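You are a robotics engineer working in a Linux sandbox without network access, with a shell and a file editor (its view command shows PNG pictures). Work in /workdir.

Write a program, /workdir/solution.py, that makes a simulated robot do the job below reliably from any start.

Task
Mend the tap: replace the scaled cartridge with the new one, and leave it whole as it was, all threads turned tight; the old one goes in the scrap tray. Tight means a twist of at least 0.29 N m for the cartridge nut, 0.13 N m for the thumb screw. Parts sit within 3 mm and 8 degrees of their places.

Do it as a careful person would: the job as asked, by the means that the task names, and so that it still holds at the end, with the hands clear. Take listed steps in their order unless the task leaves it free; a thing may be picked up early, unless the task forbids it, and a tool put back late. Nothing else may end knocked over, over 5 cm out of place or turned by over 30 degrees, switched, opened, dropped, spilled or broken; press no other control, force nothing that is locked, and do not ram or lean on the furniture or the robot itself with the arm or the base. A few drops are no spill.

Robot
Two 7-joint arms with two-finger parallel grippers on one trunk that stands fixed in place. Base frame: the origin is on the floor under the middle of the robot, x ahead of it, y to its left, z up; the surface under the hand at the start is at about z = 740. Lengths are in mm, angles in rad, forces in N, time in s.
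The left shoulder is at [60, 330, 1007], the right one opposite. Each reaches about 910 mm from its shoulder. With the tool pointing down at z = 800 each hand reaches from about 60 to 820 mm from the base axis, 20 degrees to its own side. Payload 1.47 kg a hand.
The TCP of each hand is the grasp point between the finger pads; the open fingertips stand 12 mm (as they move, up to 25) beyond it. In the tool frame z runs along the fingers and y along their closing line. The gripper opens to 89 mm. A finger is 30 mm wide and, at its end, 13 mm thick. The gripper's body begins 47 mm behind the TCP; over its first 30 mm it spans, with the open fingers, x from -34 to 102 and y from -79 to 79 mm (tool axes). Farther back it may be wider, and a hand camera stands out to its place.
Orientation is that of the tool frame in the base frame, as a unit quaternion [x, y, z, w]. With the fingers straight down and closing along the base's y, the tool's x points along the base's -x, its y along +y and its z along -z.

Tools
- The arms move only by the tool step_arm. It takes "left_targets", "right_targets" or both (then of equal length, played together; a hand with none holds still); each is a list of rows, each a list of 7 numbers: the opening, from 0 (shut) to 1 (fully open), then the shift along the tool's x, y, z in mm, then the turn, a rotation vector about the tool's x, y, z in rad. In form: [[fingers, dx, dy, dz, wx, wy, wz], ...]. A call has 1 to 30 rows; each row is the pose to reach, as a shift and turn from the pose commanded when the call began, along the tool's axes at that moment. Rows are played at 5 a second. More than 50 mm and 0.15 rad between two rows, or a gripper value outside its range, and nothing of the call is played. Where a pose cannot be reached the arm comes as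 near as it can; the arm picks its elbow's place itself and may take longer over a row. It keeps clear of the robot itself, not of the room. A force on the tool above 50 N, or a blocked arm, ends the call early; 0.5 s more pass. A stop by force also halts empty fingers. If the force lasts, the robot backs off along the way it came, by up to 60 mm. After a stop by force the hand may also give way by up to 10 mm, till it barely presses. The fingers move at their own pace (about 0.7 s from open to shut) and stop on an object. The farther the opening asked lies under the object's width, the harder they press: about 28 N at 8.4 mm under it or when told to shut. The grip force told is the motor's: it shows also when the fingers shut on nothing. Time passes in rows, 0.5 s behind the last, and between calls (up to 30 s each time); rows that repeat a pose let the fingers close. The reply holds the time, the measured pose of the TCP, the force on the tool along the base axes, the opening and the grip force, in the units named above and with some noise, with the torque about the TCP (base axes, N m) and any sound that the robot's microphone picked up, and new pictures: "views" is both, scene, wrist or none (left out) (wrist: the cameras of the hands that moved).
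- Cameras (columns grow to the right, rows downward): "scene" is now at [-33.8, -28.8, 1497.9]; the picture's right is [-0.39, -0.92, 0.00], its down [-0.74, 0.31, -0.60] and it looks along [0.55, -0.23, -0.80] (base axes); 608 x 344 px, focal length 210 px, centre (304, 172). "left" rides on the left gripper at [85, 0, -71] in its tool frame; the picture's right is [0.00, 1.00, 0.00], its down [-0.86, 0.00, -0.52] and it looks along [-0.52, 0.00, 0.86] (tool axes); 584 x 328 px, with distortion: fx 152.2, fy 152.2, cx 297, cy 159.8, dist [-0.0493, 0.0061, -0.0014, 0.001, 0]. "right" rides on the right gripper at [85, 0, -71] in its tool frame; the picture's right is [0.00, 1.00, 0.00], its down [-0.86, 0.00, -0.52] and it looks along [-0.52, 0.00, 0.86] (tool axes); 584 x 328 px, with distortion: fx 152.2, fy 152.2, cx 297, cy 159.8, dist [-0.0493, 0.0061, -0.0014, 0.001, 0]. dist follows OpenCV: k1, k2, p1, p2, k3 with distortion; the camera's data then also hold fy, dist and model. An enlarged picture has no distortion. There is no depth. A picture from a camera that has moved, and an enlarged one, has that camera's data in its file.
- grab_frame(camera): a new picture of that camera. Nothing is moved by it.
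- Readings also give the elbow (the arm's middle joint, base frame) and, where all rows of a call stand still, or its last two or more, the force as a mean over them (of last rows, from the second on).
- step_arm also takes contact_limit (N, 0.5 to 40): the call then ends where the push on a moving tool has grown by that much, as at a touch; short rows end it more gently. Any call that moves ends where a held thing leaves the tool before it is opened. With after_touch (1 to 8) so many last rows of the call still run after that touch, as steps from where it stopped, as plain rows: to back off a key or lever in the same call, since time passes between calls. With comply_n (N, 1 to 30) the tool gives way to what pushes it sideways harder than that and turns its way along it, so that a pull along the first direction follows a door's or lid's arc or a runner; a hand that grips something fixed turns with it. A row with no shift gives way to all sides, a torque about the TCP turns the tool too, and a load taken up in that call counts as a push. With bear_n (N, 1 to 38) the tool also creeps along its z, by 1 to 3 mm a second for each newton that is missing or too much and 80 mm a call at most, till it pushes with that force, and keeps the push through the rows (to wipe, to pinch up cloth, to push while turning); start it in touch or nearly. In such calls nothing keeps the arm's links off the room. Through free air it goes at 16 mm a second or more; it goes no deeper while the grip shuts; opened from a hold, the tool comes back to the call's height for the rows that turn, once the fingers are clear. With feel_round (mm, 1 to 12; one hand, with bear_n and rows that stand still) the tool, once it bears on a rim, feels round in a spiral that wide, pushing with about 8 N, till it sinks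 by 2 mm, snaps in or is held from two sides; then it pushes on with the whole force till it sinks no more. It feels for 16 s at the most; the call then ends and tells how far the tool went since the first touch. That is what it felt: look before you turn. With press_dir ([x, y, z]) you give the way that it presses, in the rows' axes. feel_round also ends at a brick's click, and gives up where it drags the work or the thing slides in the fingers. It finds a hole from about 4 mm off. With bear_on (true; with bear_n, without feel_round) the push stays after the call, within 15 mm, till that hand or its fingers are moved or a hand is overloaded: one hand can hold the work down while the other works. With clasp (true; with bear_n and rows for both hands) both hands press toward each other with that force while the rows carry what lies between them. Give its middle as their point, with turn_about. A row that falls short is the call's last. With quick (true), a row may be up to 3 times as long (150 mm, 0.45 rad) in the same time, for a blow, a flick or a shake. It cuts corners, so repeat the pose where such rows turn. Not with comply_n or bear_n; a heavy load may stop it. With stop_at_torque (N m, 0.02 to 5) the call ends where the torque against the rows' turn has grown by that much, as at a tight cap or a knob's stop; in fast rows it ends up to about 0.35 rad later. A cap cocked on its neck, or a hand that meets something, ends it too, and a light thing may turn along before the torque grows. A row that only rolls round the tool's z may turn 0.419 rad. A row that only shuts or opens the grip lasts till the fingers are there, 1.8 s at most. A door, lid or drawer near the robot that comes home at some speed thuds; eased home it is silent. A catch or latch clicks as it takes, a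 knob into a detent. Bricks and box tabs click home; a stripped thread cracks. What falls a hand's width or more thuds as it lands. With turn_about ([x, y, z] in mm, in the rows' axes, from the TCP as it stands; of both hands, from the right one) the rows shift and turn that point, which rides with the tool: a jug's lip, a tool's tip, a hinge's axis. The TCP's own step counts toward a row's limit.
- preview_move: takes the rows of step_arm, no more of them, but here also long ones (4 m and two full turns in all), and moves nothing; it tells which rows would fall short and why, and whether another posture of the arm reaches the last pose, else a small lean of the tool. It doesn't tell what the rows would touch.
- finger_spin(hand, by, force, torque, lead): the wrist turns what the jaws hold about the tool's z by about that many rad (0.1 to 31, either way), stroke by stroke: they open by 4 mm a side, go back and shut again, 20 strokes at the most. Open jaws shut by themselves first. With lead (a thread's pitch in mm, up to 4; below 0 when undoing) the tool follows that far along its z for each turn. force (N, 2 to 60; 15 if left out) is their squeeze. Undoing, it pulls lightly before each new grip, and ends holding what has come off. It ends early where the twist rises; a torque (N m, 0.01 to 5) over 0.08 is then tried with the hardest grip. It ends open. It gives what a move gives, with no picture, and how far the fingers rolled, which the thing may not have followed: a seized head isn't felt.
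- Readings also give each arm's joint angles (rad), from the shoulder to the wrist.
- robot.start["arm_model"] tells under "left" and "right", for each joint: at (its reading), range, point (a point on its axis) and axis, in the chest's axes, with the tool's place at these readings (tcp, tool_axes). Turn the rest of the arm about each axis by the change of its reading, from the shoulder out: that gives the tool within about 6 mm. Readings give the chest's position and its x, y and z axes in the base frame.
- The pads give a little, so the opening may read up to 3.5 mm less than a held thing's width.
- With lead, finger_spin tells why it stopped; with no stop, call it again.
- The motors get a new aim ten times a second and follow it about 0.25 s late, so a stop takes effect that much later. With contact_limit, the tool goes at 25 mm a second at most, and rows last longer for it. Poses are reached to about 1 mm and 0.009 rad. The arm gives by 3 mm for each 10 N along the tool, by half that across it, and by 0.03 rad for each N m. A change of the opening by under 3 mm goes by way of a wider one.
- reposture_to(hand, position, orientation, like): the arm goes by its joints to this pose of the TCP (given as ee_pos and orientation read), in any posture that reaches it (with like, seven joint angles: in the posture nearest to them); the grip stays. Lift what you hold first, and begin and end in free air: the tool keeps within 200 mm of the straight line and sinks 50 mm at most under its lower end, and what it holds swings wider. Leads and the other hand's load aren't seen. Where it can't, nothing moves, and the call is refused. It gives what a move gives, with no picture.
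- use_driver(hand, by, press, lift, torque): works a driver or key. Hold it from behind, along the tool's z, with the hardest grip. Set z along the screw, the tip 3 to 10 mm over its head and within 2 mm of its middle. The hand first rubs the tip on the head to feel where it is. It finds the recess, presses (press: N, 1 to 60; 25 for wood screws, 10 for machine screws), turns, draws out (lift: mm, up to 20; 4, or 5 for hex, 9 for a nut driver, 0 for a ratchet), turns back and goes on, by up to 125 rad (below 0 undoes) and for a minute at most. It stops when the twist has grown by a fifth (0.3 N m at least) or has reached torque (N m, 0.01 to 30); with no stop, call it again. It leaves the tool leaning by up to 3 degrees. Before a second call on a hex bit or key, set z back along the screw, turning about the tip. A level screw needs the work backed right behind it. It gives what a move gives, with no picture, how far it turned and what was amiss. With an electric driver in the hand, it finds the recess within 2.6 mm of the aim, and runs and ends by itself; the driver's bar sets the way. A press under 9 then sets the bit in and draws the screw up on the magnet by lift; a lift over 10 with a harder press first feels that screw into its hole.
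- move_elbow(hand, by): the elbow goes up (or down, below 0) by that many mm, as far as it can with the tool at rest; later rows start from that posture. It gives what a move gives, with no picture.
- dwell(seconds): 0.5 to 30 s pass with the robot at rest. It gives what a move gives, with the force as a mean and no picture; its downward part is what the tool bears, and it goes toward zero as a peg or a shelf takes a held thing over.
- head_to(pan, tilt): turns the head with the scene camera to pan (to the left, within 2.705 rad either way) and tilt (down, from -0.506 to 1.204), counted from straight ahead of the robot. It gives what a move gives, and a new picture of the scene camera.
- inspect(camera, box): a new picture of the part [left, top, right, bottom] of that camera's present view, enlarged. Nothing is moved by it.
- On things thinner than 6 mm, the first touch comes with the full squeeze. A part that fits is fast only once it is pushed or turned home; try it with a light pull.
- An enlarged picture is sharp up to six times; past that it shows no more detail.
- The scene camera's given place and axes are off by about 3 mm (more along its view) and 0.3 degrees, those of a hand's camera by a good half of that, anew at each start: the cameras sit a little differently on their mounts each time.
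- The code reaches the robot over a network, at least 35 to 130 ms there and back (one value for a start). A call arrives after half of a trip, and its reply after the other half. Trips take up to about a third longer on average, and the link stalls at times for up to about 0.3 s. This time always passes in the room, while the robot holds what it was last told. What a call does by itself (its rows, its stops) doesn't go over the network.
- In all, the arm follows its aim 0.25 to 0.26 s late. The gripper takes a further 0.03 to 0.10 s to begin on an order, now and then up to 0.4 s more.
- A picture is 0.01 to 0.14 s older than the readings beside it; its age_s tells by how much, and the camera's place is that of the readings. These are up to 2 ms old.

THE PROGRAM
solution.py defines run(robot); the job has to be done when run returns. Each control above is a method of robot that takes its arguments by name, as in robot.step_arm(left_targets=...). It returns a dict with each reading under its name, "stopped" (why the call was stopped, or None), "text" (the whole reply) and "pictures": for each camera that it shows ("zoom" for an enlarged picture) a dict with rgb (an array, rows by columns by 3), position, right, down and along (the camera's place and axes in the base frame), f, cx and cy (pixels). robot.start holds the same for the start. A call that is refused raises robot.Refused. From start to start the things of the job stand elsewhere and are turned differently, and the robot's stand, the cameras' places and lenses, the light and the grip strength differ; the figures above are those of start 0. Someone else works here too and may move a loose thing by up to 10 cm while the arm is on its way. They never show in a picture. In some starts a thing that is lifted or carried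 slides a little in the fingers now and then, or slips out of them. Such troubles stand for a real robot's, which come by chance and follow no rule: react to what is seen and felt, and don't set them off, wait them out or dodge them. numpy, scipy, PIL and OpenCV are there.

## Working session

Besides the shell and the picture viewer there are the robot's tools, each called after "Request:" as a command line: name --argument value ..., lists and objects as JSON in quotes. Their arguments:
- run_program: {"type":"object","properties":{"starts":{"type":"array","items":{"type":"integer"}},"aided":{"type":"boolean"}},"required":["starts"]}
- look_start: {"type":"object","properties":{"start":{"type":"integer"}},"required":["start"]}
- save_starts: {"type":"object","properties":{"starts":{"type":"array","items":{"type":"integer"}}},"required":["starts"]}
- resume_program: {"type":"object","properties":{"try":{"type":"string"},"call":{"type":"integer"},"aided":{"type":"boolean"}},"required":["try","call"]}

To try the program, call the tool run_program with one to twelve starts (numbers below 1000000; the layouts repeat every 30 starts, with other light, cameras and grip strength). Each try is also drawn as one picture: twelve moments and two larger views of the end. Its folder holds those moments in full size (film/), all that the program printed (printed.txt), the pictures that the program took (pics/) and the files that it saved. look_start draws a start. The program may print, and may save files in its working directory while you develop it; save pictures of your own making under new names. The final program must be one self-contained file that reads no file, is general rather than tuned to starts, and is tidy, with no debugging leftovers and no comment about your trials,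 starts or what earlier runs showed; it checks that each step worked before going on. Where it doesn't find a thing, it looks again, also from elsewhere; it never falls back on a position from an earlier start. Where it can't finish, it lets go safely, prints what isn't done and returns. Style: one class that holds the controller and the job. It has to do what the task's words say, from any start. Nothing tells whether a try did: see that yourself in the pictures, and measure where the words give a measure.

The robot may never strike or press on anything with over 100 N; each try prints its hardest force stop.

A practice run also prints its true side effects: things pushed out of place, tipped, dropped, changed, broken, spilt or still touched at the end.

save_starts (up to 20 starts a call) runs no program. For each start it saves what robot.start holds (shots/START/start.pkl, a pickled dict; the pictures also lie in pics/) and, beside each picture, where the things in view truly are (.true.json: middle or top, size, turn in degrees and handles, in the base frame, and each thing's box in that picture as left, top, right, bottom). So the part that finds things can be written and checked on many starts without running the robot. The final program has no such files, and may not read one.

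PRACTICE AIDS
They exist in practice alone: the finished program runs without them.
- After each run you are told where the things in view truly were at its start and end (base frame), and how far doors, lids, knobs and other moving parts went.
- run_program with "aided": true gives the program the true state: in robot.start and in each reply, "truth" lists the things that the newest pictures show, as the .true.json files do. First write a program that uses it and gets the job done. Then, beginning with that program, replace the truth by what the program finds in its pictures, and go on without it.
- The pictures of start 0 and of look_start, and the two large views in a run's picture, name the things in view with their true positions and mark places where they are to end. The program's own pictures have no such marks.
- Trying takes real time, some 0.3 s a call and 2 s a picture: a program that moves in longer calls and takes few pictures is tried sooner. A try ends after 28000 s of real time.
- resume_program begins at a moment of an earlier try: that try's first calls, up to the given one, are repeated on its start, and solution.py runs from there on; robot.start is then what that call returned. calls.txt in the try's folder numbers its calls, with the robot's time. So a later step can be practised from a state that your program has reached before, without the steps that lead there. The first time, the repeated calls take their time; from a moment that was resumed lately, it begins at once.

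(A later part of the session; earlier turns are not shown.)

```bash
cd /workdir; cat src/10_head.py src/20_shapes.py
```

```text
"""Replace the cartridge of a mixer tap, with two arms and their hand cameras.

Lengths are in mm and angles in rad. A pose is a pair (origin, axes). Each thing has its origin in
the middle of its underside, z up its axis and x toward its key, arm or spout. A stance is a pose of
the hand as six numbers: position, tilt about the base's x and y, and a yaw that counts whole turns.
"""
from contextlib import suppress
from functools import lru_cache
from itertools import product
from types import SimpleNamespace

import cv2
import numpy as np
from scipy.optimize import least_squares
from scipy.spatial.transform import Rotation

PI = np.pi
UP = np.array([0.0, 0.0, 1.0])
FINGERS_DOWN = np.diag([-1.0, 1.0, -1.0])
FACING = np.diag([1.0, -1.0, -1.0])
FULL_OPENING = 88.7


# ---------------------------------------------------------------- geometry

def turn(vector):
    return Rotation.from_rotvec(vector).as_matrix()


def turn_y(angle):
    return turn([0, angle, 0])


def turn_z(angle):
    return turn([0, 0, angle])


def turn_of(axes):
    return Rotation.from_matrix(axes).as_rotvec()


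def wrap(angle):
    return (angle + PI) % (2 * PI) - PI


def at(point, z):
    return np.array([point[0], point[1], z], float)


def level(angle):
    return np.array([np.cos(angle), np.sin(angle), 0.0])


def bearing(vector):
    return float(np.arctan2(vector[1], vector[0]))


def apart(a, b):
    """The distance of two points as seen from above."""
    return float(np.hypot(a[0] - b[0], a[1] - b[1]))


def place(pose, points):
    return np.asarray(points, float) @ pose[1].T + pose[0]


def local(pose, points):
    return (np.asarray(points, float) - pose[0]) @ pose[1]


def chain(outer, inner):
    return place(outer, inner[0]), outer[1] @ inner[1]


def inverse(pose):
    return -pose[0] @ pose[1], pose[1].T


def raised(pose, height):
    return pose[0] + UP * height, pose[1]


def spun(pose, angle):
    return pose[0], pose[1] @ turn_z(angle)


def lean(pose):
    """The angle between a thing's axis and the vertical."""
    return float(np.arccos(np.clip(pose[1][2, 2], -1, 1)))


def tilt_to(direction):
    """The least turn that takes the vertical to a direction."""
    axis = np.cross(UP, direction)
    return axis / max(np.linalg.norm(axis), 1e-9) * np.arccos(np.clip(direction[2], -1, 1))


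def righted(pose):
    return pose[0], turn(-tilt_to(pose[1][:, 2])) @ pose[1]


def pose_of(stance):
    return stance[:3].copy(), turn(at(stance[3:5], 0)) @ turn_z(stance[5]) @ FINGERS_DOWN


def stance_of(pose, near_yaw):
    tilt = tilt_to(-pose[1][:, 2])
    yaw = bearing(-(turn(-tilt) @ pose[1])[:, 0])
    return np.array([*pose[0], *tilt[:2], near_yaw + wrap(yaw - near_yaw)])


def between(start, end, stride):
    """Stances from one to another within the limits of a row; a long way begins and ends gently."""
    change = end - start
    shift, tilt = np.linalg.norm(change[:3]), np.linalg.norm(change[3:5])
    count = max(shift / stride, tilt / 0.1, 1.0)
    rolling = apart(start, end) < 0.01 and tilt < 1e-4 and shift < 6
    count = int(np.ceil(max(count, abs(change[5]) / 0.41 if rolling else np.hypot(tilt, change[5]) / 0.14)))
    steps = np.r_[0.5, np.ones(max(count - 1, 1)), 0.5, 0.2] if shift > 25 and stride > 10 else np.ones(count)
    return [start + change * share for share in np.cumsum(steps) / steps.sum()]


def tip_depth(opening):
    """How far the fingertips stand beyond the TCP."""
    return float(np.interp(opening, [0, 11, 22, 31, 40, 49, 58, 71, FULL_OPENING],
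                           [24.5, 25.3, 25.2, 24.9, 24.2, 23.2, 21.6, 18.5, 12.3]))


# ---------------------------------------------------------------- shapes

def grid_on(low, high, spacing):
    """Points on the faces of a block."""
    lines = [np.linspace(a, b, max(2, int(np.ceil((b - a) / spacing)) + 1)) for a, b in zip(low, high)]
    points = np.stack(np.meshgrid(*lines), -1).reshape(-1, 3)
    return points[np.any(np.isclose(points, low) | np.isclose(points, high), axis=1)]


def circle(radius, z, spacing, least):
    angles = np.linspace(0, 2 * PI, max(least, int(2 * PI * radius / spacing)), endpoint=False)
    return np.array([level(angle) * radius + UP * z for angle in angles])


def shape(drums=(), blocks=(), rings=(), lines=(), spots=(), spacing=1.5, footprint=None, dullness=1.0):
    """Sample the edges and the coloured surfaces of a thing.

    drums: (radius, low, high, colour), about the axis; blocks: (low corner, high corner, colour);
    rings: (x, y, z, radius); lines: (from, to); spots: (radius, z, colour), on level faces;
    footprint: a block that has the green mat about it; dullness: by how much its edges are fainter than most.
    """
    points, tangents, patches = [], [], []
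    for x, y, z, radius in rings:
        ring = circle(radius, 0, spacing, 12)
        points += list(ring + [x, y, z])
        tangents += list(np.cross(UP, ring) / radius)
    for start, end in np.array(lines, float).reshape(-1, 2, 3):
        length = np.linalg.norm(end - start)
        count = max(2, int(length / spacing))
        points += [start + (end - start) * (i + 0.5) / count for i in range(count)]
        tangents += [(end - start) / length] * count
    for radius, low, high, colour in drums:
        heights = np.linspace(low, high, max(3, int((high - low) / 4) + 2))[1:-1]
        wall = circle(radius, 0, 4, 8)
        patches += [(wall + UP * z, wall / radius, colour) for z in heights]
    for low, high, colour in blocks:
        faces = grid_on(low, high, min(3 * spacing, np.sort(np.subtract(high, low))[1] / 3))
        normals = np.isclose(faces, high) * 1.0 - np.isclose(faces, low)
        flat = np.abs(normals).sum(1) == 1
        patches.append((faces[flat], normals[flat], colour))
    patches += [(circle(radius, z, 4, 8), UP, colour) for radius, z, colour in spots]
    skin = [(point, normal, colour) for patch, normals, colour in patches if colour
            for point, normal in zip(*np.broadcast_arrays(patch, normals))]
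    points, surround = np.array(points), np.zeros((0, 3))
    if footprint:
        surround = grid_on(at(footprint[0], 0) - [9, 9, 1], at(footprint[1], 0) + [9, 9, 1], 12)
        outside = np.any(np.abs(surround - np.clip(surround, *footprint)) > 8, axis=1)
        surround = surround[(surround[:, 2] > 0) & outside] - UP
    middle = (points.min(0) + points.max(0)) / 2
    extremes = np.concatenate([points, *(grid_on(low, high, 1e3) for low, high, _ in blocks)])
    return SimpleNamespace(
        drums=[drum[:3] for drum in drums], blocks=[block[:2] for block in blocks], spacing=spacing,
        points=points, tangents=np.array(tangents), middle=middle, size=np.linalg.norm(extremes - middle, axis=1).max(),
        skin=np.reshape([entry[0] for entry in skin], (-1, 3)), colours=np.array([entry[2] for entry in skin], str),
        normals=np.reshape([entry[1] for entry in skin], (-1, 3)), extremes=extremes, surround=surround,
        dullness=dullness)


def rims(*pairs):
    return [(0, 0, z, radius) for radius, z in pairs]


def outline(low, high, z):
    corners = [(low[0], low[1], z), (high[0], low[1], z), (high[0], high[1], z), (low[0], high[1], z)]
    return [(corners[i - 1], corners[i]) for i in range(4)]


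def frame(low, high):
    uprights = [((x, y, low[2]), (x, y, high[2])) for x in (low[0], high[0]) for y in (low[1], high[1])]
    return outline(low, high, low[2]) + outline(low, high, high[2]) + uprights


STEM = (-4.4, -4.4, 51.0), (4.4, 4.4, 66.0)
KEY = (17.0, -2.5, 18.0), (19.8, 2.5, 33.0)
LEVER_ARM = (19.0, -8.4, 9.0), (87.0, 8.4, 15.7)
LEVER_HOLE = (-4.8, -4.8), (4.8, 4.8)
LEVER_HOOKED = np.array([4.5, 0.0, 12.0]), turn_y(0.93)
LEVER_DOTS = [(33.9, y, 15.8, 2.0) for y in (-4.0, 4.0)]
PLATE = (-44.6, -69.6, 0.0), (74.5, 69.6, 15.0)
SPOUT = ((0.0, -11.0, 38.0), (60.0, 11.0, 68.5)), ((60.0, -11.0, 42.0), (115.0, 11.0, 78.0))
BOLTS = np.array([(x, y, 18.3) for x in (-31.4, 60.7) for y in (-56.0, 56.0)])
BOARD = (-110.0, -85.0, 0.0), (110.0, 85.0, 13.0)
TRAY = (-58.5, -48.5, 0.0), (58.5, 48.5, 30.0)
LEAFLET = (-3.0, -210.0, 0.0), (0.0, 210.0, 297.0)
LEAFLET_LEAN = 0.47
SOCKET_ON_BOARD = np.array([72.0, -37.6, 14.0])
SCREW_IN_SOCKET = 2.0


def cartridge(body, trim, dullness):
    return shape(drums=[(17.0, 0.0, 7.0, trim), (17.0, 7.0, 37.3, body), (12.0, 37.3, 51.0, body)],
                 blocks=[(*STEM, trim), (*KEY, None)], lines=frame(*STEM),
                 rings=rims((17.0, 0.5), (17.0, 7.0), (16.8, 37.2), (12.0, 37.3), (11.7, 50.8), (2.6, 66.0)),
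                 spots=[(14.5, 37.3, body), (9.0, 51.0, body)], dullness=dullness)


def tray():
    (x0, y0, _), (x1, y1, top) = TRAY
    walls = [((x0, y0, 0), (x1, y1, 4)), ((x0, y0, 0), (x0 + 2, y1, top)), ((x1 - 2, y0, 0), (x1, y1, top)),
             ((x0, y0, 0), (x1, y0 + 2, top)), ((x0, y1 - 2, 0), (x1, y1, top))]
    return shape(blocks=[(*wall, "red") for wall in walls], lines=outline(*TRAY, top) + outline(*TRAY, 0),
                 spacing=4.0)


SHAPES = {
    "screw": shape(drums=[(2.5, 0.0, 13.3, None), (11.0, 13.3, 23.0, "dark"), (9.5, 23.0, 25.0, None)],
                   rings=rims((2.5, 0.0), (11.0, 13.4), (11.0, 22.9), (7.0, 25.0)),
                   spots=[(4.0, 25.0, "pale"), (8.5, 25.0, "dark"), (7.0, 13.3, "dark")], spacing=1.0),
    "lever": shape(drums=[(20.9, 0.0, 14.1, "metal"), (18.5, 14.1, 17.0, None)], blocks=[(*LEVER_ARM, "metal")],
                   rings=rims((20.9, 0.0), (20.9, 14.1), (18.5, 17.0)) + LEVER_DOTS,
                   lines=outline(*LEVER_HOLE, 17.0) + outline(*LEVER_HOLE, 0.0) + frame(*LEVER_ARM),
                   spots=[(14.0, 17.0, "metal"), (14.0, 0.0, "metal")]),
    "dome": shape(drums=[(25.0, 0.0, 29.6, "metal"), (20.3, 29.6, 34.2, None), (13.0, 34.2, 35.6, None)],
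                  rings=rims((25.0, 0.0), (23.3, 0.0), (25.0, 29.6), (20.3, 34.2), (12.8, 35.6)),
                  spots=[(16.5, 35.2, "metal")]),
    "nut": shape(drums=[(22.7, 0.0, 21.0, None), (21.7, 21.0, 22.0, None)],
                 rings=rims((22.7, 0.2), (20.0, 0.0), (22.7, 21.0), (21.7, 22.0), (12.6, 22.0)),
                 spots=[(15.5, 22.0, "brass"), (19.0, 22.0, "brass")]),
    "new": cartridge("blue", "pale", 1.15),
    "old": cartridge("brass", "brass", 1.35),
    "socket": shape(drums=[(6.2, 0.0, 14.6, None)], rings=rims((6.2, 0.0), (6.2, 14.6), (3.2, 14.6)), spacing=0.7),
    "board": shape(blocks=[(*BOARD, "wood")], lines=frame(*BOARD), spacing=6.0, footprint=BOARD),
    "tray": tray(),
    "leaflet": shape(blocks=[(*LEAFLET, "pale")], lines=frame(*LEAFLET), spacing=10.0),
    "body": shape(drums=[(25.0, 15.0, 88.0, None), (20.0, 88.0, 101.0, None)],
                  blocks=[(*PLATE, "metal"), *((*block, None) for block in SPOUT)],
                  rings=[(*bolt, 5.6) for bolt in BOLTS], lines=frame(*PLATE), spacing=2.5, footprint=PLATE),
}
STEM_SHAPE = shape(blocks=[(*STEM, None)], lines=frame(*STEM), spacing=0.7)
KEY_SHAPE = shape(blocks=[(*KEY, "pale")], lines=frame(*KEY), spacing=0.7)
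TOP_MARKS = {"lever": shape(rings=LEVER_DOTS, spacing=0.7), "dome": shape(rings=rims((12.8, 35.6))),
             "nut": shape(rings=rims((12.6, 22.0)))}


def distance_to(solid, points):
    """How far points, in the thing's axes, lie outside it; below 0 within."""
    gaps = [np.stack([np.hypot(points[:, 0], points[:, 1]) - radius,
                      np.maximum(low - points[:, 2], points[:, 2] - high)], 1) for radius, low, high in solid.drums]
    gaps += [np.maximum(np.subtract(low, points), np.subtract(points, high)) for low, high in solid.blocks]
    return np.min([np.linalg.norm(np.maximum(gap, 0), axis=1) + np.minimum(gap.max(1), 0) for gap in gaps], axis=0)


def finger_blocks(opening):
    """The fingers and their links as blocks in tool axes."""
    half, tip, blocks = opening / 2, tip_depth(opening), []
    for near, far, low, high in ((half, half + 14, tip - 45, tip), (half + 2, half + 22, tip - 45, tip - 14),
                                 (half + 2, half + 34, -75, tip - 32)):
        blocks += [((-15, near, low), (15, far, high)), ((-15, -far, low), (15, -near, high))]
    return blocks


@lru_cache(maxsize=None)
def hand_shape(opening):
    """The fingers, the gripper's body, the camera, the wrist and the outer links, in tool axes."""
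    fingers = finger_blocks(opening)
    bulk = [((-34, -45, -100), (34, 45, -47)), ((0, -35, -110), (102, 35, -50)), ((-48, -48, -250), (48, 48, -100)),
            ((-12, 52, -90), (12, 79, -34)), ((-12, -79, -90), (12, -52, -34))]
    points = np.concatenate([grid_on(*block, 7.5) for block in fingers] + [grid_on(*block, 14) for block in bulk])
    return SimpleNamespace(drums=[], blocks=fingers + bulk, points=points)


def resting(name, point, axes):
    """The pose of a thing, turned to these axes, that rests on a level surface with its middle over a point."""
    solid = SHAPES[name]
    return at(point - axes[:, 2] * solid.middle[2], point[2] - (solid.points @ axes[2]).min()), axes


def ways_to_rest(name, point):
    """A thing's poses at a point: standing, leaning, lying and upside down, each turned all ways."""
    if name in ("board", "tray"):
        turns = [turn_z(yaw) for yaw in np.arange(0, PI, 0.1)]
    elif name == "lever":
        turns = [turn_z(yaw) @ turn_y(dip) @ turn([roll * PI / 4, 0, 0]) for yaw in np.arange(40) * PI / 20
                 for roll, dip in enumerate((0.1, 0.18, 0.14, 0.12, 0.0, 0.12, 0.14, 0.18))]
    else:
        turns = [np.eye(3), turn_z(PI / 4), turn_y(PI)]
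        turns += [turn_z(yaw) @ turn_y(slant) for slant, count in ((0.5, 10), (1.05, 20), (PI / 2, 20), (2.3, 14))
                  for yaw in np.arange(count) * 2 * PI / count]
    return [resting(name, point, axes) for axes in turns]


def middle_of(name, pose):
    return place(pose, UP * SHAPES[name].middle[2])
```

```bash
cd /workdir; cat src/30_vision.py
```

```text
# ---------------------------------------------------------------- seeing

MAT_COLOUR = np.array([0.8, 1.0, 0.83])


def lens_of(picture):
    return SimpleNamespace(focal=float(picture["f"]), centre=np.array([picture["cx"], picture["cy"]], float),
                           dist=picture.get("dist"), size=np.array(picture["rgb"].shape[1::-1]))


def camera_axes(picture):
    return np.array([picture["right"], picture["down"], picture["along"]], float).T


def hsv_of(rgb):
    return cv2.split(cv2.cvtColor(cv2.GaussianBlur(rgb.astype(np.float32) / 255, (0, 0), 1.0), cv2.COLOR_RGB2HSV))


def balance_of(picture):
    """The gains of red, green and blue that take a camera's colour cast off the green mat."""
    hue, saturation, value = hsv_of(picture["rgb"])
    mat = picture["rgb"][(hue > 75) & (hue < 195) & (saturation > 0.12) & (saturation < 0.65) & (value > 0.15)]
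    return MAT_COLOUR / np.median(mat / mat[:, 1:2], axis=0) if len(mat) > 3000 else np.ones(3)


def make_view(picture, tool, opening, mount, balance):
    view = lens_of(picture)
    view.picture, view.tool, view.opening, view.balance, view.maps = picture, tool, opening, balance, {}
    view.tone = cv2.GaussianBlur(np.sqrt(picture["rgb"].astype(np.float32) / 255 + 0.01), (0, 0), 0.8)
    remount(view, mount)
    return view


def remount(view, mount):
    """Set the view's camera by its mount: its place on the tool, and the turn by which its given axes are off."""
    view.camera = place(view.tool, mount[:3]), turn(view.tool[1] @ mount[3:]) @ camera_axes(view.picture)


def project(view, points):
    inner = local(view.camera, points)
    flat = inner[..., :2] / np.maximum(inner[..., 2:], 1.0)
    if view.dist is not None:
        k1, k2, p1, p2 = view.dist[:4]
        x, y = np.clip(flat[..., 0], -3, 3), np.clip(flat[..., 1], -3, 3)
        square = x * x + y * y
        radial = 1 + k1 * square + k2 * square ** 2
        flat = np.stack([x * radial + 2 * p1 * x * y + p2 * (square + 2 * x * x),
                         y * radial + 2 * p2 * x * y + p1 * (square + 2 * y * y)], -1)
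    return flat * view.focal + view.centre


def pixel_size(view, point):
    return float(max(local(view.camera, point)[2], 20.0) / view.focal)


def inside(view, pixels, margin=2):
    return np.all((pixels >= margin) & (pixels < view.size - 1 - margin), axis=-1)


def lookup(image, pixels):
    grid = pixels.reshape(len(pixels), -1, 2).astype(np.float32)
    found = cv2.remap(image, grid, None, cv2.INTER_LINEAR, borderMode=cv2.BORDER_REPLICATE)
    return found.reshape(pixels.shape[:-1] + image.shape[2:])


def hidden(points, eye, drums, blocks, shrink=0.35):
    """Which points a solid hides from the eye."""
    result, points = np.zeros(len(points), bool), np.ascontiguousarray(points.T)
    rays = eye[:, None] - points
    rays[np.abs(rays) < 1e-9] = 1e-9
    a, b, c = ((one[:2] * other[:2]).sum(0) for one, other in ((rays, rays), (rays, points), (points, points)))
    for radius, low, high in drums:
        root = b * b - a * (c - (radius - shrink) ** 2)
        span = np.sqrt(np.maximum(root, 0))
        one, other = (low + shrink - points[2]) / rays[2], (high - shrink - points[2]) / rays[2]
        first = np.maximum((-b - span) / a, np.minimum(one, other))
        last = np.minimum((-b + span) / a, np.maximum(one, other))
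        result |= (root > 0) & (np.maximum(first, 0) < np.minimum(last, 1))
    if len(blocks):
        low, high = np.transpose(blocks, (1, 2, 0))[..., None]
        one, other = (low + shrink - points[:, None]) / rays[:, None], (high - shrink - points[:, None]) / rays[:, None]
        first, last = np.minimum(one, other).max(0), np.maximum(one, other).min(0)
        result |= np.any(np.maximum(first, 0) < np.minimum(last, 1), axis=0)
    return result


def unhidden(points, eye, things):
    """Which points none of the things, (shape, pose) pairs, hides from the eye."""
    seen, rays = np.ones(len(points), bool), points - eye
    for solid, pose in things:
        toward = place(pose, solid.middle) - eye
        shares = np.clip(rays @ toward / np.sum(rays * rays, axis=1), 0, 1)
        near = seen & (np.linalg.norm(rays * shares[:, None] - toward, axis=1) < solid.size)
        if near.any():
            seen[near] = ~hidden(local(pose, points[near]), local(pose, eye), solid.drums, solid.blocks)
    return seen


def in_sight(view, points, things=()):
    """Which points are in the picture and behind neither the gripper nor any of the things."""
    eye, gripper = view.camera[0], finger_blocks(view.opening) + [((-34, -45, -200), (45, 45, -47))]
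    framed = inside(view, project(view, points)) & (local(view.camera, points)[:, 2] > 10)
    behind_gripper = hidden(local(view.tool, points), local(view.tool, eye), (), gripper, -0.8)
    return framed & ~behind_gripper & unhidden(points, eye, things)


def contour(view, solid, pose, others=()):
    """The edge points of a thing that the view shows, in the thing's axes, with their normals in the picture."""
    points, tangents = [solid.points], [solid.tangents]
    eye = local(pose, view.camera[0])
    for radius, low, high in solid.drums:
        if high - low >= 5 and np.hypot(*eye[:2]) > radius:
            heights = np.arange(low + solid.spacing / 2, high, solid.spacing)
            for side in (-1, 1):
                foot = level(bearing(eye) + side * np.arccos(radius / np.hypot(*eye[:2]))) * radius
                points.append(foot + heights[:, None] * UP)
                tangents.append(np.tile(UP, (len(heights), 1)))
    points, tangents = np.concatenate(points), np.concatenate(tangents)
    along = project(view, place(pose, points + tangents * 0.5)) - project(view, place(pose, points))
    length = np.linalg.norm(along, axis=1)
    seen = in_sight(view, place(pose, points), [(solid, pose), *others])
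    seen &= length > 0.12 / pixel_size(view, pose[0])
    return points[seen], along[seen][:, ::-1] * [-1, 1] / length[seen, None]


def nearest_edges(view, pixels, normals, reach):
    """Search along each normal; gives the offset of the likeliest edge in pixels and its strength (0 to 1)."""
    steps = np.arange(-np.ceil(reach) - 1.5, np.ceil(reach) + 1.6, 0.5)
    line = pixels[:, None] + normals[:, None] * steps[:, None]
    aside = normals[:, None, ::-1] * [1.2, -1.2]
    profile = (lookup(view.tone, line) + lookup(view.tone, line + aside) + lookup(view.tone, line - aside)) / 3
    slope = np.linalg.norm(profile[:, 2:] - profile[:, :-2], axis=2)
    before, middle, after, steps = slope[:, :-2], slope[:, 1:-1], slope[:, 2:], steps[2:-2]
    strength = np.where((middle >= before) & (middle > after), middle ** 2 / (middle ** 2 + 0.025 ** 2), 0)
    best = np.argmax(strength * np.exp(-0.5 * (steps / (0.6 * reach)) ** 2), axis=1)
    chosen = np.arange(len(best)), best
    curve = np.minimum(before[chosen] - 2 * middle[chosen] + after[chosen], -1e-6)
    return steps[best] + np.clip(0.25 * (before[chosen] - after[chosen]) / curve, -0.25, 0.25), strength[chosen]


def colour_map(view, colour):
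    """How well each pixel fits a colour, from 0 to 1."""
    if colour not in view.maps:
        hue, saturation, value = hsv_of(np.minimum(view.picture["rgb"] * view.balance, 255 * view.balance.min()))

        def band(x, *corners):
            return np.interp(x, corners, [0, 1, 1, 0]).astype(np.float32)

        green = band(hue, 70, 90, 170, 185) * band(saturation, 0.07, 0.12, 0.38, 0.48) * band(value, 0.06, 0.12, 2, 3)
        pale = band(saturation, -1, 0, 0.25, 0.4) * (1 - green)
        glare = band(view.picture["rgb"][..., 1], 240, 252, 256, 257)
        wood = band(hue, 15, 25, 70, 85) * band(saturation, 0.03, 0.1, 0.6, 0.7) * band(value, 0.35, 0.5, 2, 3)
        view.maps.update(
            green=green, metal=pale, pale=pale * band(value, 0.12, 0.25, 2, 3),
            blue=band(hue, 200, 212, 240, 255) * band(saturation, 0.32, 0.52, 2, 3),
            brass=band(hue, 12, 24, 65, 85) * band(saturation, 0.15, 0.27, 2, 3),
            wood=np.maximum(wood, glare * pale),
            red=band((hue + 180) % 360, 160, 170, 190, 198) * band(saturation, 0.45, 0.6, 2, 3),
            dark=band(value, -1, 0, 0.2, 0.34) * (1 - 0.7 * green))
    return view.maps[colour]


def edge_maps(view, spread):
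    """For eight directions of the normal: how clear an edge lies within spread pixels."""
    if spread not in view.maps:
        tone = cv2.GaussianBlur(view.tone, (0, 0), 0.3 + 0.25 * spread)
        dx, dy = cv2.Sobel(tone, -1, 1, 0, scale=0.125), cv2.Sobel(tone, -1, 0, 1, scale=0.125)
        xx, xy, yy = (dx * dx).sum(2), (dx * dy).sum(2), (dy * dy).sum(2)
        clear = (xx + yy) / (xx + yy + (0.022 / (1 + 0.15 * spread)) ** 2)
        disc = cv2.getStructuringElement(cv2.MORPH_ELLIPSE, (spread // 2 * 2 + 1,) * 2)
        maps = []
        for a in np.arange(8) * PI / 8:
            share = (xx * np.cos(a) ** 2 + xy * np.sin(2 * a) + yy * np.sin(a) ** 2) / (xx + yy + 1e-9)
            maps.append(cv2.dilate((clear * share ** 4).astype(np.float32), disc))
        view.maps[spread] = np.array(maps) - 0.5 * np.mean(maps, 0)
    return view.maps[spread]


def telling_skin(view, solid, pose, others):
    """Which points of a thing's surface show their own colour; bright metal may mirror the mat instead."""
    points, normals = place(pose, solid.skin), solid.normals @ pose[1].T
    rays = points - view.camera[0]
    mirrored = rays - 2 * normals * np.sum(rays * normals, axis=1, keepdims=True)
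    telling = (solid.colours != "metal") | (mirrored[:, 2] > 0.1 * np.linalg.norm(rays, axis=1))
    return np.flatnonzero(telling & in_sight(view, points, [(solid, pose), *others]))


def likeness(view, solid, pose, shifts, spread, others=(), most=160):
    """How well the picture shows the thing at each shift of the pose: (by its edges, by its colours)."""
    def sum_at(images, layers, points):
        inner = local(view.camera, points).T.astype(np.float32)[:, None] + inner_shifts[:, :, None]
        scale = np.float32(view.focal) / np.maximum(inner[2], 1)
        x, y = (np.floor(inner[i] * scale + np.float32(view.centre[i] + 0.5)).astype(np.int32) for i in (0, 1))
        width, height = view.size
        seen = (x > 1) & (x < width - 2) & (y > 1) & (y < height - 2)
        return (images.take(((layers * height + y) * width + x) * seen) * seen).sum(1)

    inner_shifts = (shifts @ view.camera[1]).T.astype(np.float32)
    points, normals = contour(view, solid, pose, others)
    some = slice(None, None, len(points) // most + 1)
    directions = np.rint(np.arctan2(normals[some, 1], normals[some, 0]) / (PI / 8)).astype(int) % 8
    by_edges = sum_at(edge_maps(view, spread), directions, place(pose, points[some])) / max(len(directions), 12)
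    seen = telling_skin(view, solid, pose, others)
    seen = seen[::len(seen) // (most // 2) + 1]
    if len(seen) < 4:
        return by_edges, np.full(len(shifts), 0.5)
    by_colours = sum(sum_at(colour_map(view, colour), 0, place(pose, solid.skin[seen[solid.colours[seen] == colour]]))
                     for colour in set(solid.colours[seen])) / max(len(seen), 12)
    if len(solid.surround):
        around = place(pose, solid.surround)
        around = around[unhidden(around, view.camera[0], [(solid, pose), *others])]
        by_colours *= np.minimum(1.3 * sum_at(colour_map(view, "green"), 0, around) / max(len(around), 12), 1) ** 2
    return by_edges, by_colours


def colour_share(view, solid, pose, others):
    """How much of a thing shows in its colours."""
    return likeness(view, solid, pose, np.zeros((1, 3)), 1, others)[1][0]


def sweep(views, solid, poses, shifts, others=(), count=3):
    """The likeliest few of the poses, each tried at all shifts."""
    step = np.sort(np.linalg.norm(shifts - shifts[0], axis=1))[1] if len(shifts) > 1 else 1.0
    spreads = [int(np.clip(step / pixel_size(view, poses[0][0]), 1, 9)) for view in views]
    ranked = []
    for pose in poses:
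        by_edges, by_colours = np.sum([likeness(view, solid, pose, shifts, spread, others)
                                       for view, spread in zip(views, spreads)], axis=0)
        score = by_edges + 0.35 * by_colours
        for _ in range(count):
            best = np.argmax(score)
            ranked.append((score[best], (pose[0] + shifts[best], pose[1])))
            score[np.linalg.norm(shifts - shifts[best], axis=1) < 3.1 * step] = -1
    return [pose for _, pose in sorted(ranked, key=lambda entry: -entry[0])[:count]]


def level_grid(xs, ys, z=0.0):
    return np.stack(np.meshgrid(xs, ys, [z]), -1)[:, :, 0].astype(float)


def level_shifts(reach, step):
    line = np.arange(-(reach // step), reach // step + 1) * step
    shifts = level_grid(line, line).reshape(-1, 3)
    return shifts[np.linalg.norm(shifts, axis=1) <= reach + 1e-6]


def space_shifts(reach, step):
    shifts = (np.arange(-reach, reach + 1, step)[:, None, None] * UP + level_shifts(reach, step)).reshape(-1, 3)
    return shifts[np.linalg.norm(shifts, axis=1) <= reach + step / 2]


def edge_equations(view, solid, pose, reach, others=()):
    """For each edge point: where it is, how its pixel follows a shift of it, how far off it is, and its weight."""
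    points, normals = contour(view, solid, pose, others)
    if not len(points):
        return np.zeros((0, 3)), np.zeros((0, 3)), np.zeros(0), np.zeros(0)
    points = place(pose, points)
    pixels = project(view, points)
    reach = max(reach / pixel_size(view, pose[0]), 1.5)
    offsets, strength = nearest_edges(view, pixels, normals, reach)
    slopes = np.stack([np.sum((project(view, points + step) - pixels) * normals, 1) for step in np.eye(3) / 10], 1) * 10
    return points, slopes, offsets, strength / (1 + (offsets / (0.35 * reach)) ** 2) ** 2


def refine(views, solid, pose, freedom, others=(), axes=np.eye(3), reaches=(3, 2, 2, 1.2, 1.2, 0.8, 0.8)):
    """Draw a pose onto the edges. freedom: how far it may well shift along, and turn about, each of the axes.

    Gives the pose and a score from 0 to 1: the share of its edges that is there, less what its colours lack.
    """
    pivot, gone = solid.points.mean(0), np.zeros(6)
    stiffness = np.diag(1 / np.maximum(np.array(freedom, float), 1e-4) ** 2)
    for reach in reaches:
        centre = place(pose, pivot)
        normal, pull = stiffness.copy(), -stiffness @ gone
        for view in views:
            points, slopes, offsets, weights = edge_equations(view, solid, pose, reach, others)
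            rows = np.hstack([slopes @ axes, np.cross(points - centre, slopes) @ axes])
            normal += 0.25 * (rows.T * weights) @ rows
            pull += 0.25 * (rows.T * weights) @ offsets
        step = np.linalg.solve(normal, pull)
        gone += step
        turned = turn(axes @ step[3:]) @ pose[1]
        pose = centre + axes @ step[:3] - turned @ pivot, turned
    scores = []
    for view in views:
        weights = edge_equations(view, solid, pose, max(1.6, 3 * pixel_size(view, pose[0])), others)[3]
        by_colours = colour_share(view, solid, pose, others)
        expected = max(len(weights), 0.6 * len(contour(view, solid, pose)[0]), 40)
        scores.append(solid.dullness * weights.sum() / expected * min(1.0, 0.4 + 0.8 * by_colours))
    return pose, float(np.mean(scores))


def best_of(fits):
    """Of pairs that end in a score, the one with the highest."""
    return max(fits, key=lambda fit: fit[1])


def spot(views, solid, poses, shifts, freedom, others=(), axes=np.eye(3), count=3):
    """The best fit, with its score, among the poses and their shifts."""
    reach = max(3.0, 3 * pixel_size(views[0], poses[0][0]))
    reaches = reach * np.array([1, 0.7, 0.7, 0.4, 0.4, 0.27, 0.27])
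    return best_of(refine(views, solid, pose, freedom, others, axes, reaches)
                   for pose in sweep(views, solid, poses, shifts, others, count))


def spot_standing(view, solid, poses, shifts, others=(), count=3):
    """The best fit of a large thing on the table: a coarse sweep, then a fine one about each of its likeliest poses."""
    return best_of(spot([view], solid, [(origin, turn_z(angle) @ axes) for angle in np.arange(-2, 3) * 0.04],
                        level_shifts(12, 2), (10, 10, 0, 0, 0, 0.2), others, count=2)
                   for origin, axes in sweep([view], solid, poses, shifts, others, count))


def spot_any_way(views, name, guess, others):
    """The best fit of a part that has its middle near that of a guess, however it is turned; this takes two views."""
    def about(centre, turns):
        return [(centre - axes @ solid.middle, axes) for axes in turns]

    def polish(pose, first_turn=np.eye(3)):
        turns = [pose[1] @ first_turn @ turn(nudge) for nudge in space_shifts(1, 1) * 5 / solid.size]
        pose = spot(views, solid, about(place(pose, solid.middle), turns), space_shifts(4.5, 1.5),
                    (5, 5, 5, 0.3, 0.3, 0.3), others, count=2)[0]
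        return refine(views, solid, pose, (3, 3, 3, 0.2, 0.2, 0.2), others)

    def merit(fit):
        """The score, with a bonus where the marks on the part's top show as they should and a loss where not."""
        weights = np.concatenate([edge_equations(view, TOP_MARKS[name], fit[0], 1.6, [(solid, fit[0]), *others])[3]
                                  for view in views])
        return fit[1] + 0.5 * np.sum(weights - 0.33) / max(len(weights), 20)

    solid = SHAPES[name]
    poses = about(place(guess, solid.middle), [axes for _, axes in (guess, *ways_to_rest(name, guess[0]))])
    best = best_of(map(polish, sweep(views, solid, poses, space_shifts(15, 3), others, count=6)))
    return max(best, polish(best[0], FACING), key=merit) if name in TOP_MARKS else best


def turn_to_key(views, pose, others):
    """Spin a cartridge's pose to its square stem and then to its key; the score tells how clear the key is."""
    others = [(SHAPES["new"], spun(pose, PI + bearing(local(pose, views[-1].camera[0])))), *others]
    poses = [spun(pose, angle) for angle in np.arange(0, PI / 2, 0.08)]
    stem = spot(views[::-1], STEM_SHAPE, poses, np.zeros((1, 3)), (0.4, 0.4, 0.2, 0, 0, 0.1), others, count=4)[0]
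    fits = []
    for quarter in range(4):
        turned = spun((pose[0], stem[1]), quarter * PI / 2)
        score = max(refine([view], KEY_SHAPE, turned, (0.5, 0.5, 0.5, 0, 0, 0), others, reaches=(1.5, 1))[1]
                    for view in views)
        fits.append((turned, score))
    return best_of(fits)


def seen_from_above(view, image, grid):
    """An image of the view laid onto a level grid of points; zero where the view doesn't show them."""
    seen = in_sight(view, grid.reshape(-1, 3)).reshape(grid.shape[:2] + (1,) * (image.ndim - 2))
    return lookup(image, project(view, grid)) * seen


def changes(view, earlier, grid):
    """How much a view differs from an earlier one from the same place, from 0 to 1, on a level grid."""
    now, then = (seen_from_above(each, each.tone, grid) for each in (view, earlier))
    both = (now[..., 0] > 0) & (then[..., 0] > 0)
    gain = np.median(then[both] / now[both], axis=0)
    return np.clip(np.linalg.norm(now * gain - then, axis=2) * both / 0.15 - 0.35, 0, 1).astype(np.float32)


def peaks(weights, grid, size, count):
    """The points of the grid about which the weights gather in patches of about that radius."""
    cells = size / apart(grid[0, 0], grid[0, 1])
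    heap = cv2.GaussianBlur(weights, (0, 0), 0.5 * cells) - 0.8 * cv2.GaussianBlur(weights, (0, 0), 1.5 * cells)
    found = []
    while len(found) < count and heap.max() > 0.06:
        row, column = np.unravel_index(np.argmax(heap), heap.shape)
        found.append(grid[row, column])
        cv2.circle(heap, (int(column), int(row)), int(1.2 * cells) + 4, 0, -1)
    return found
```

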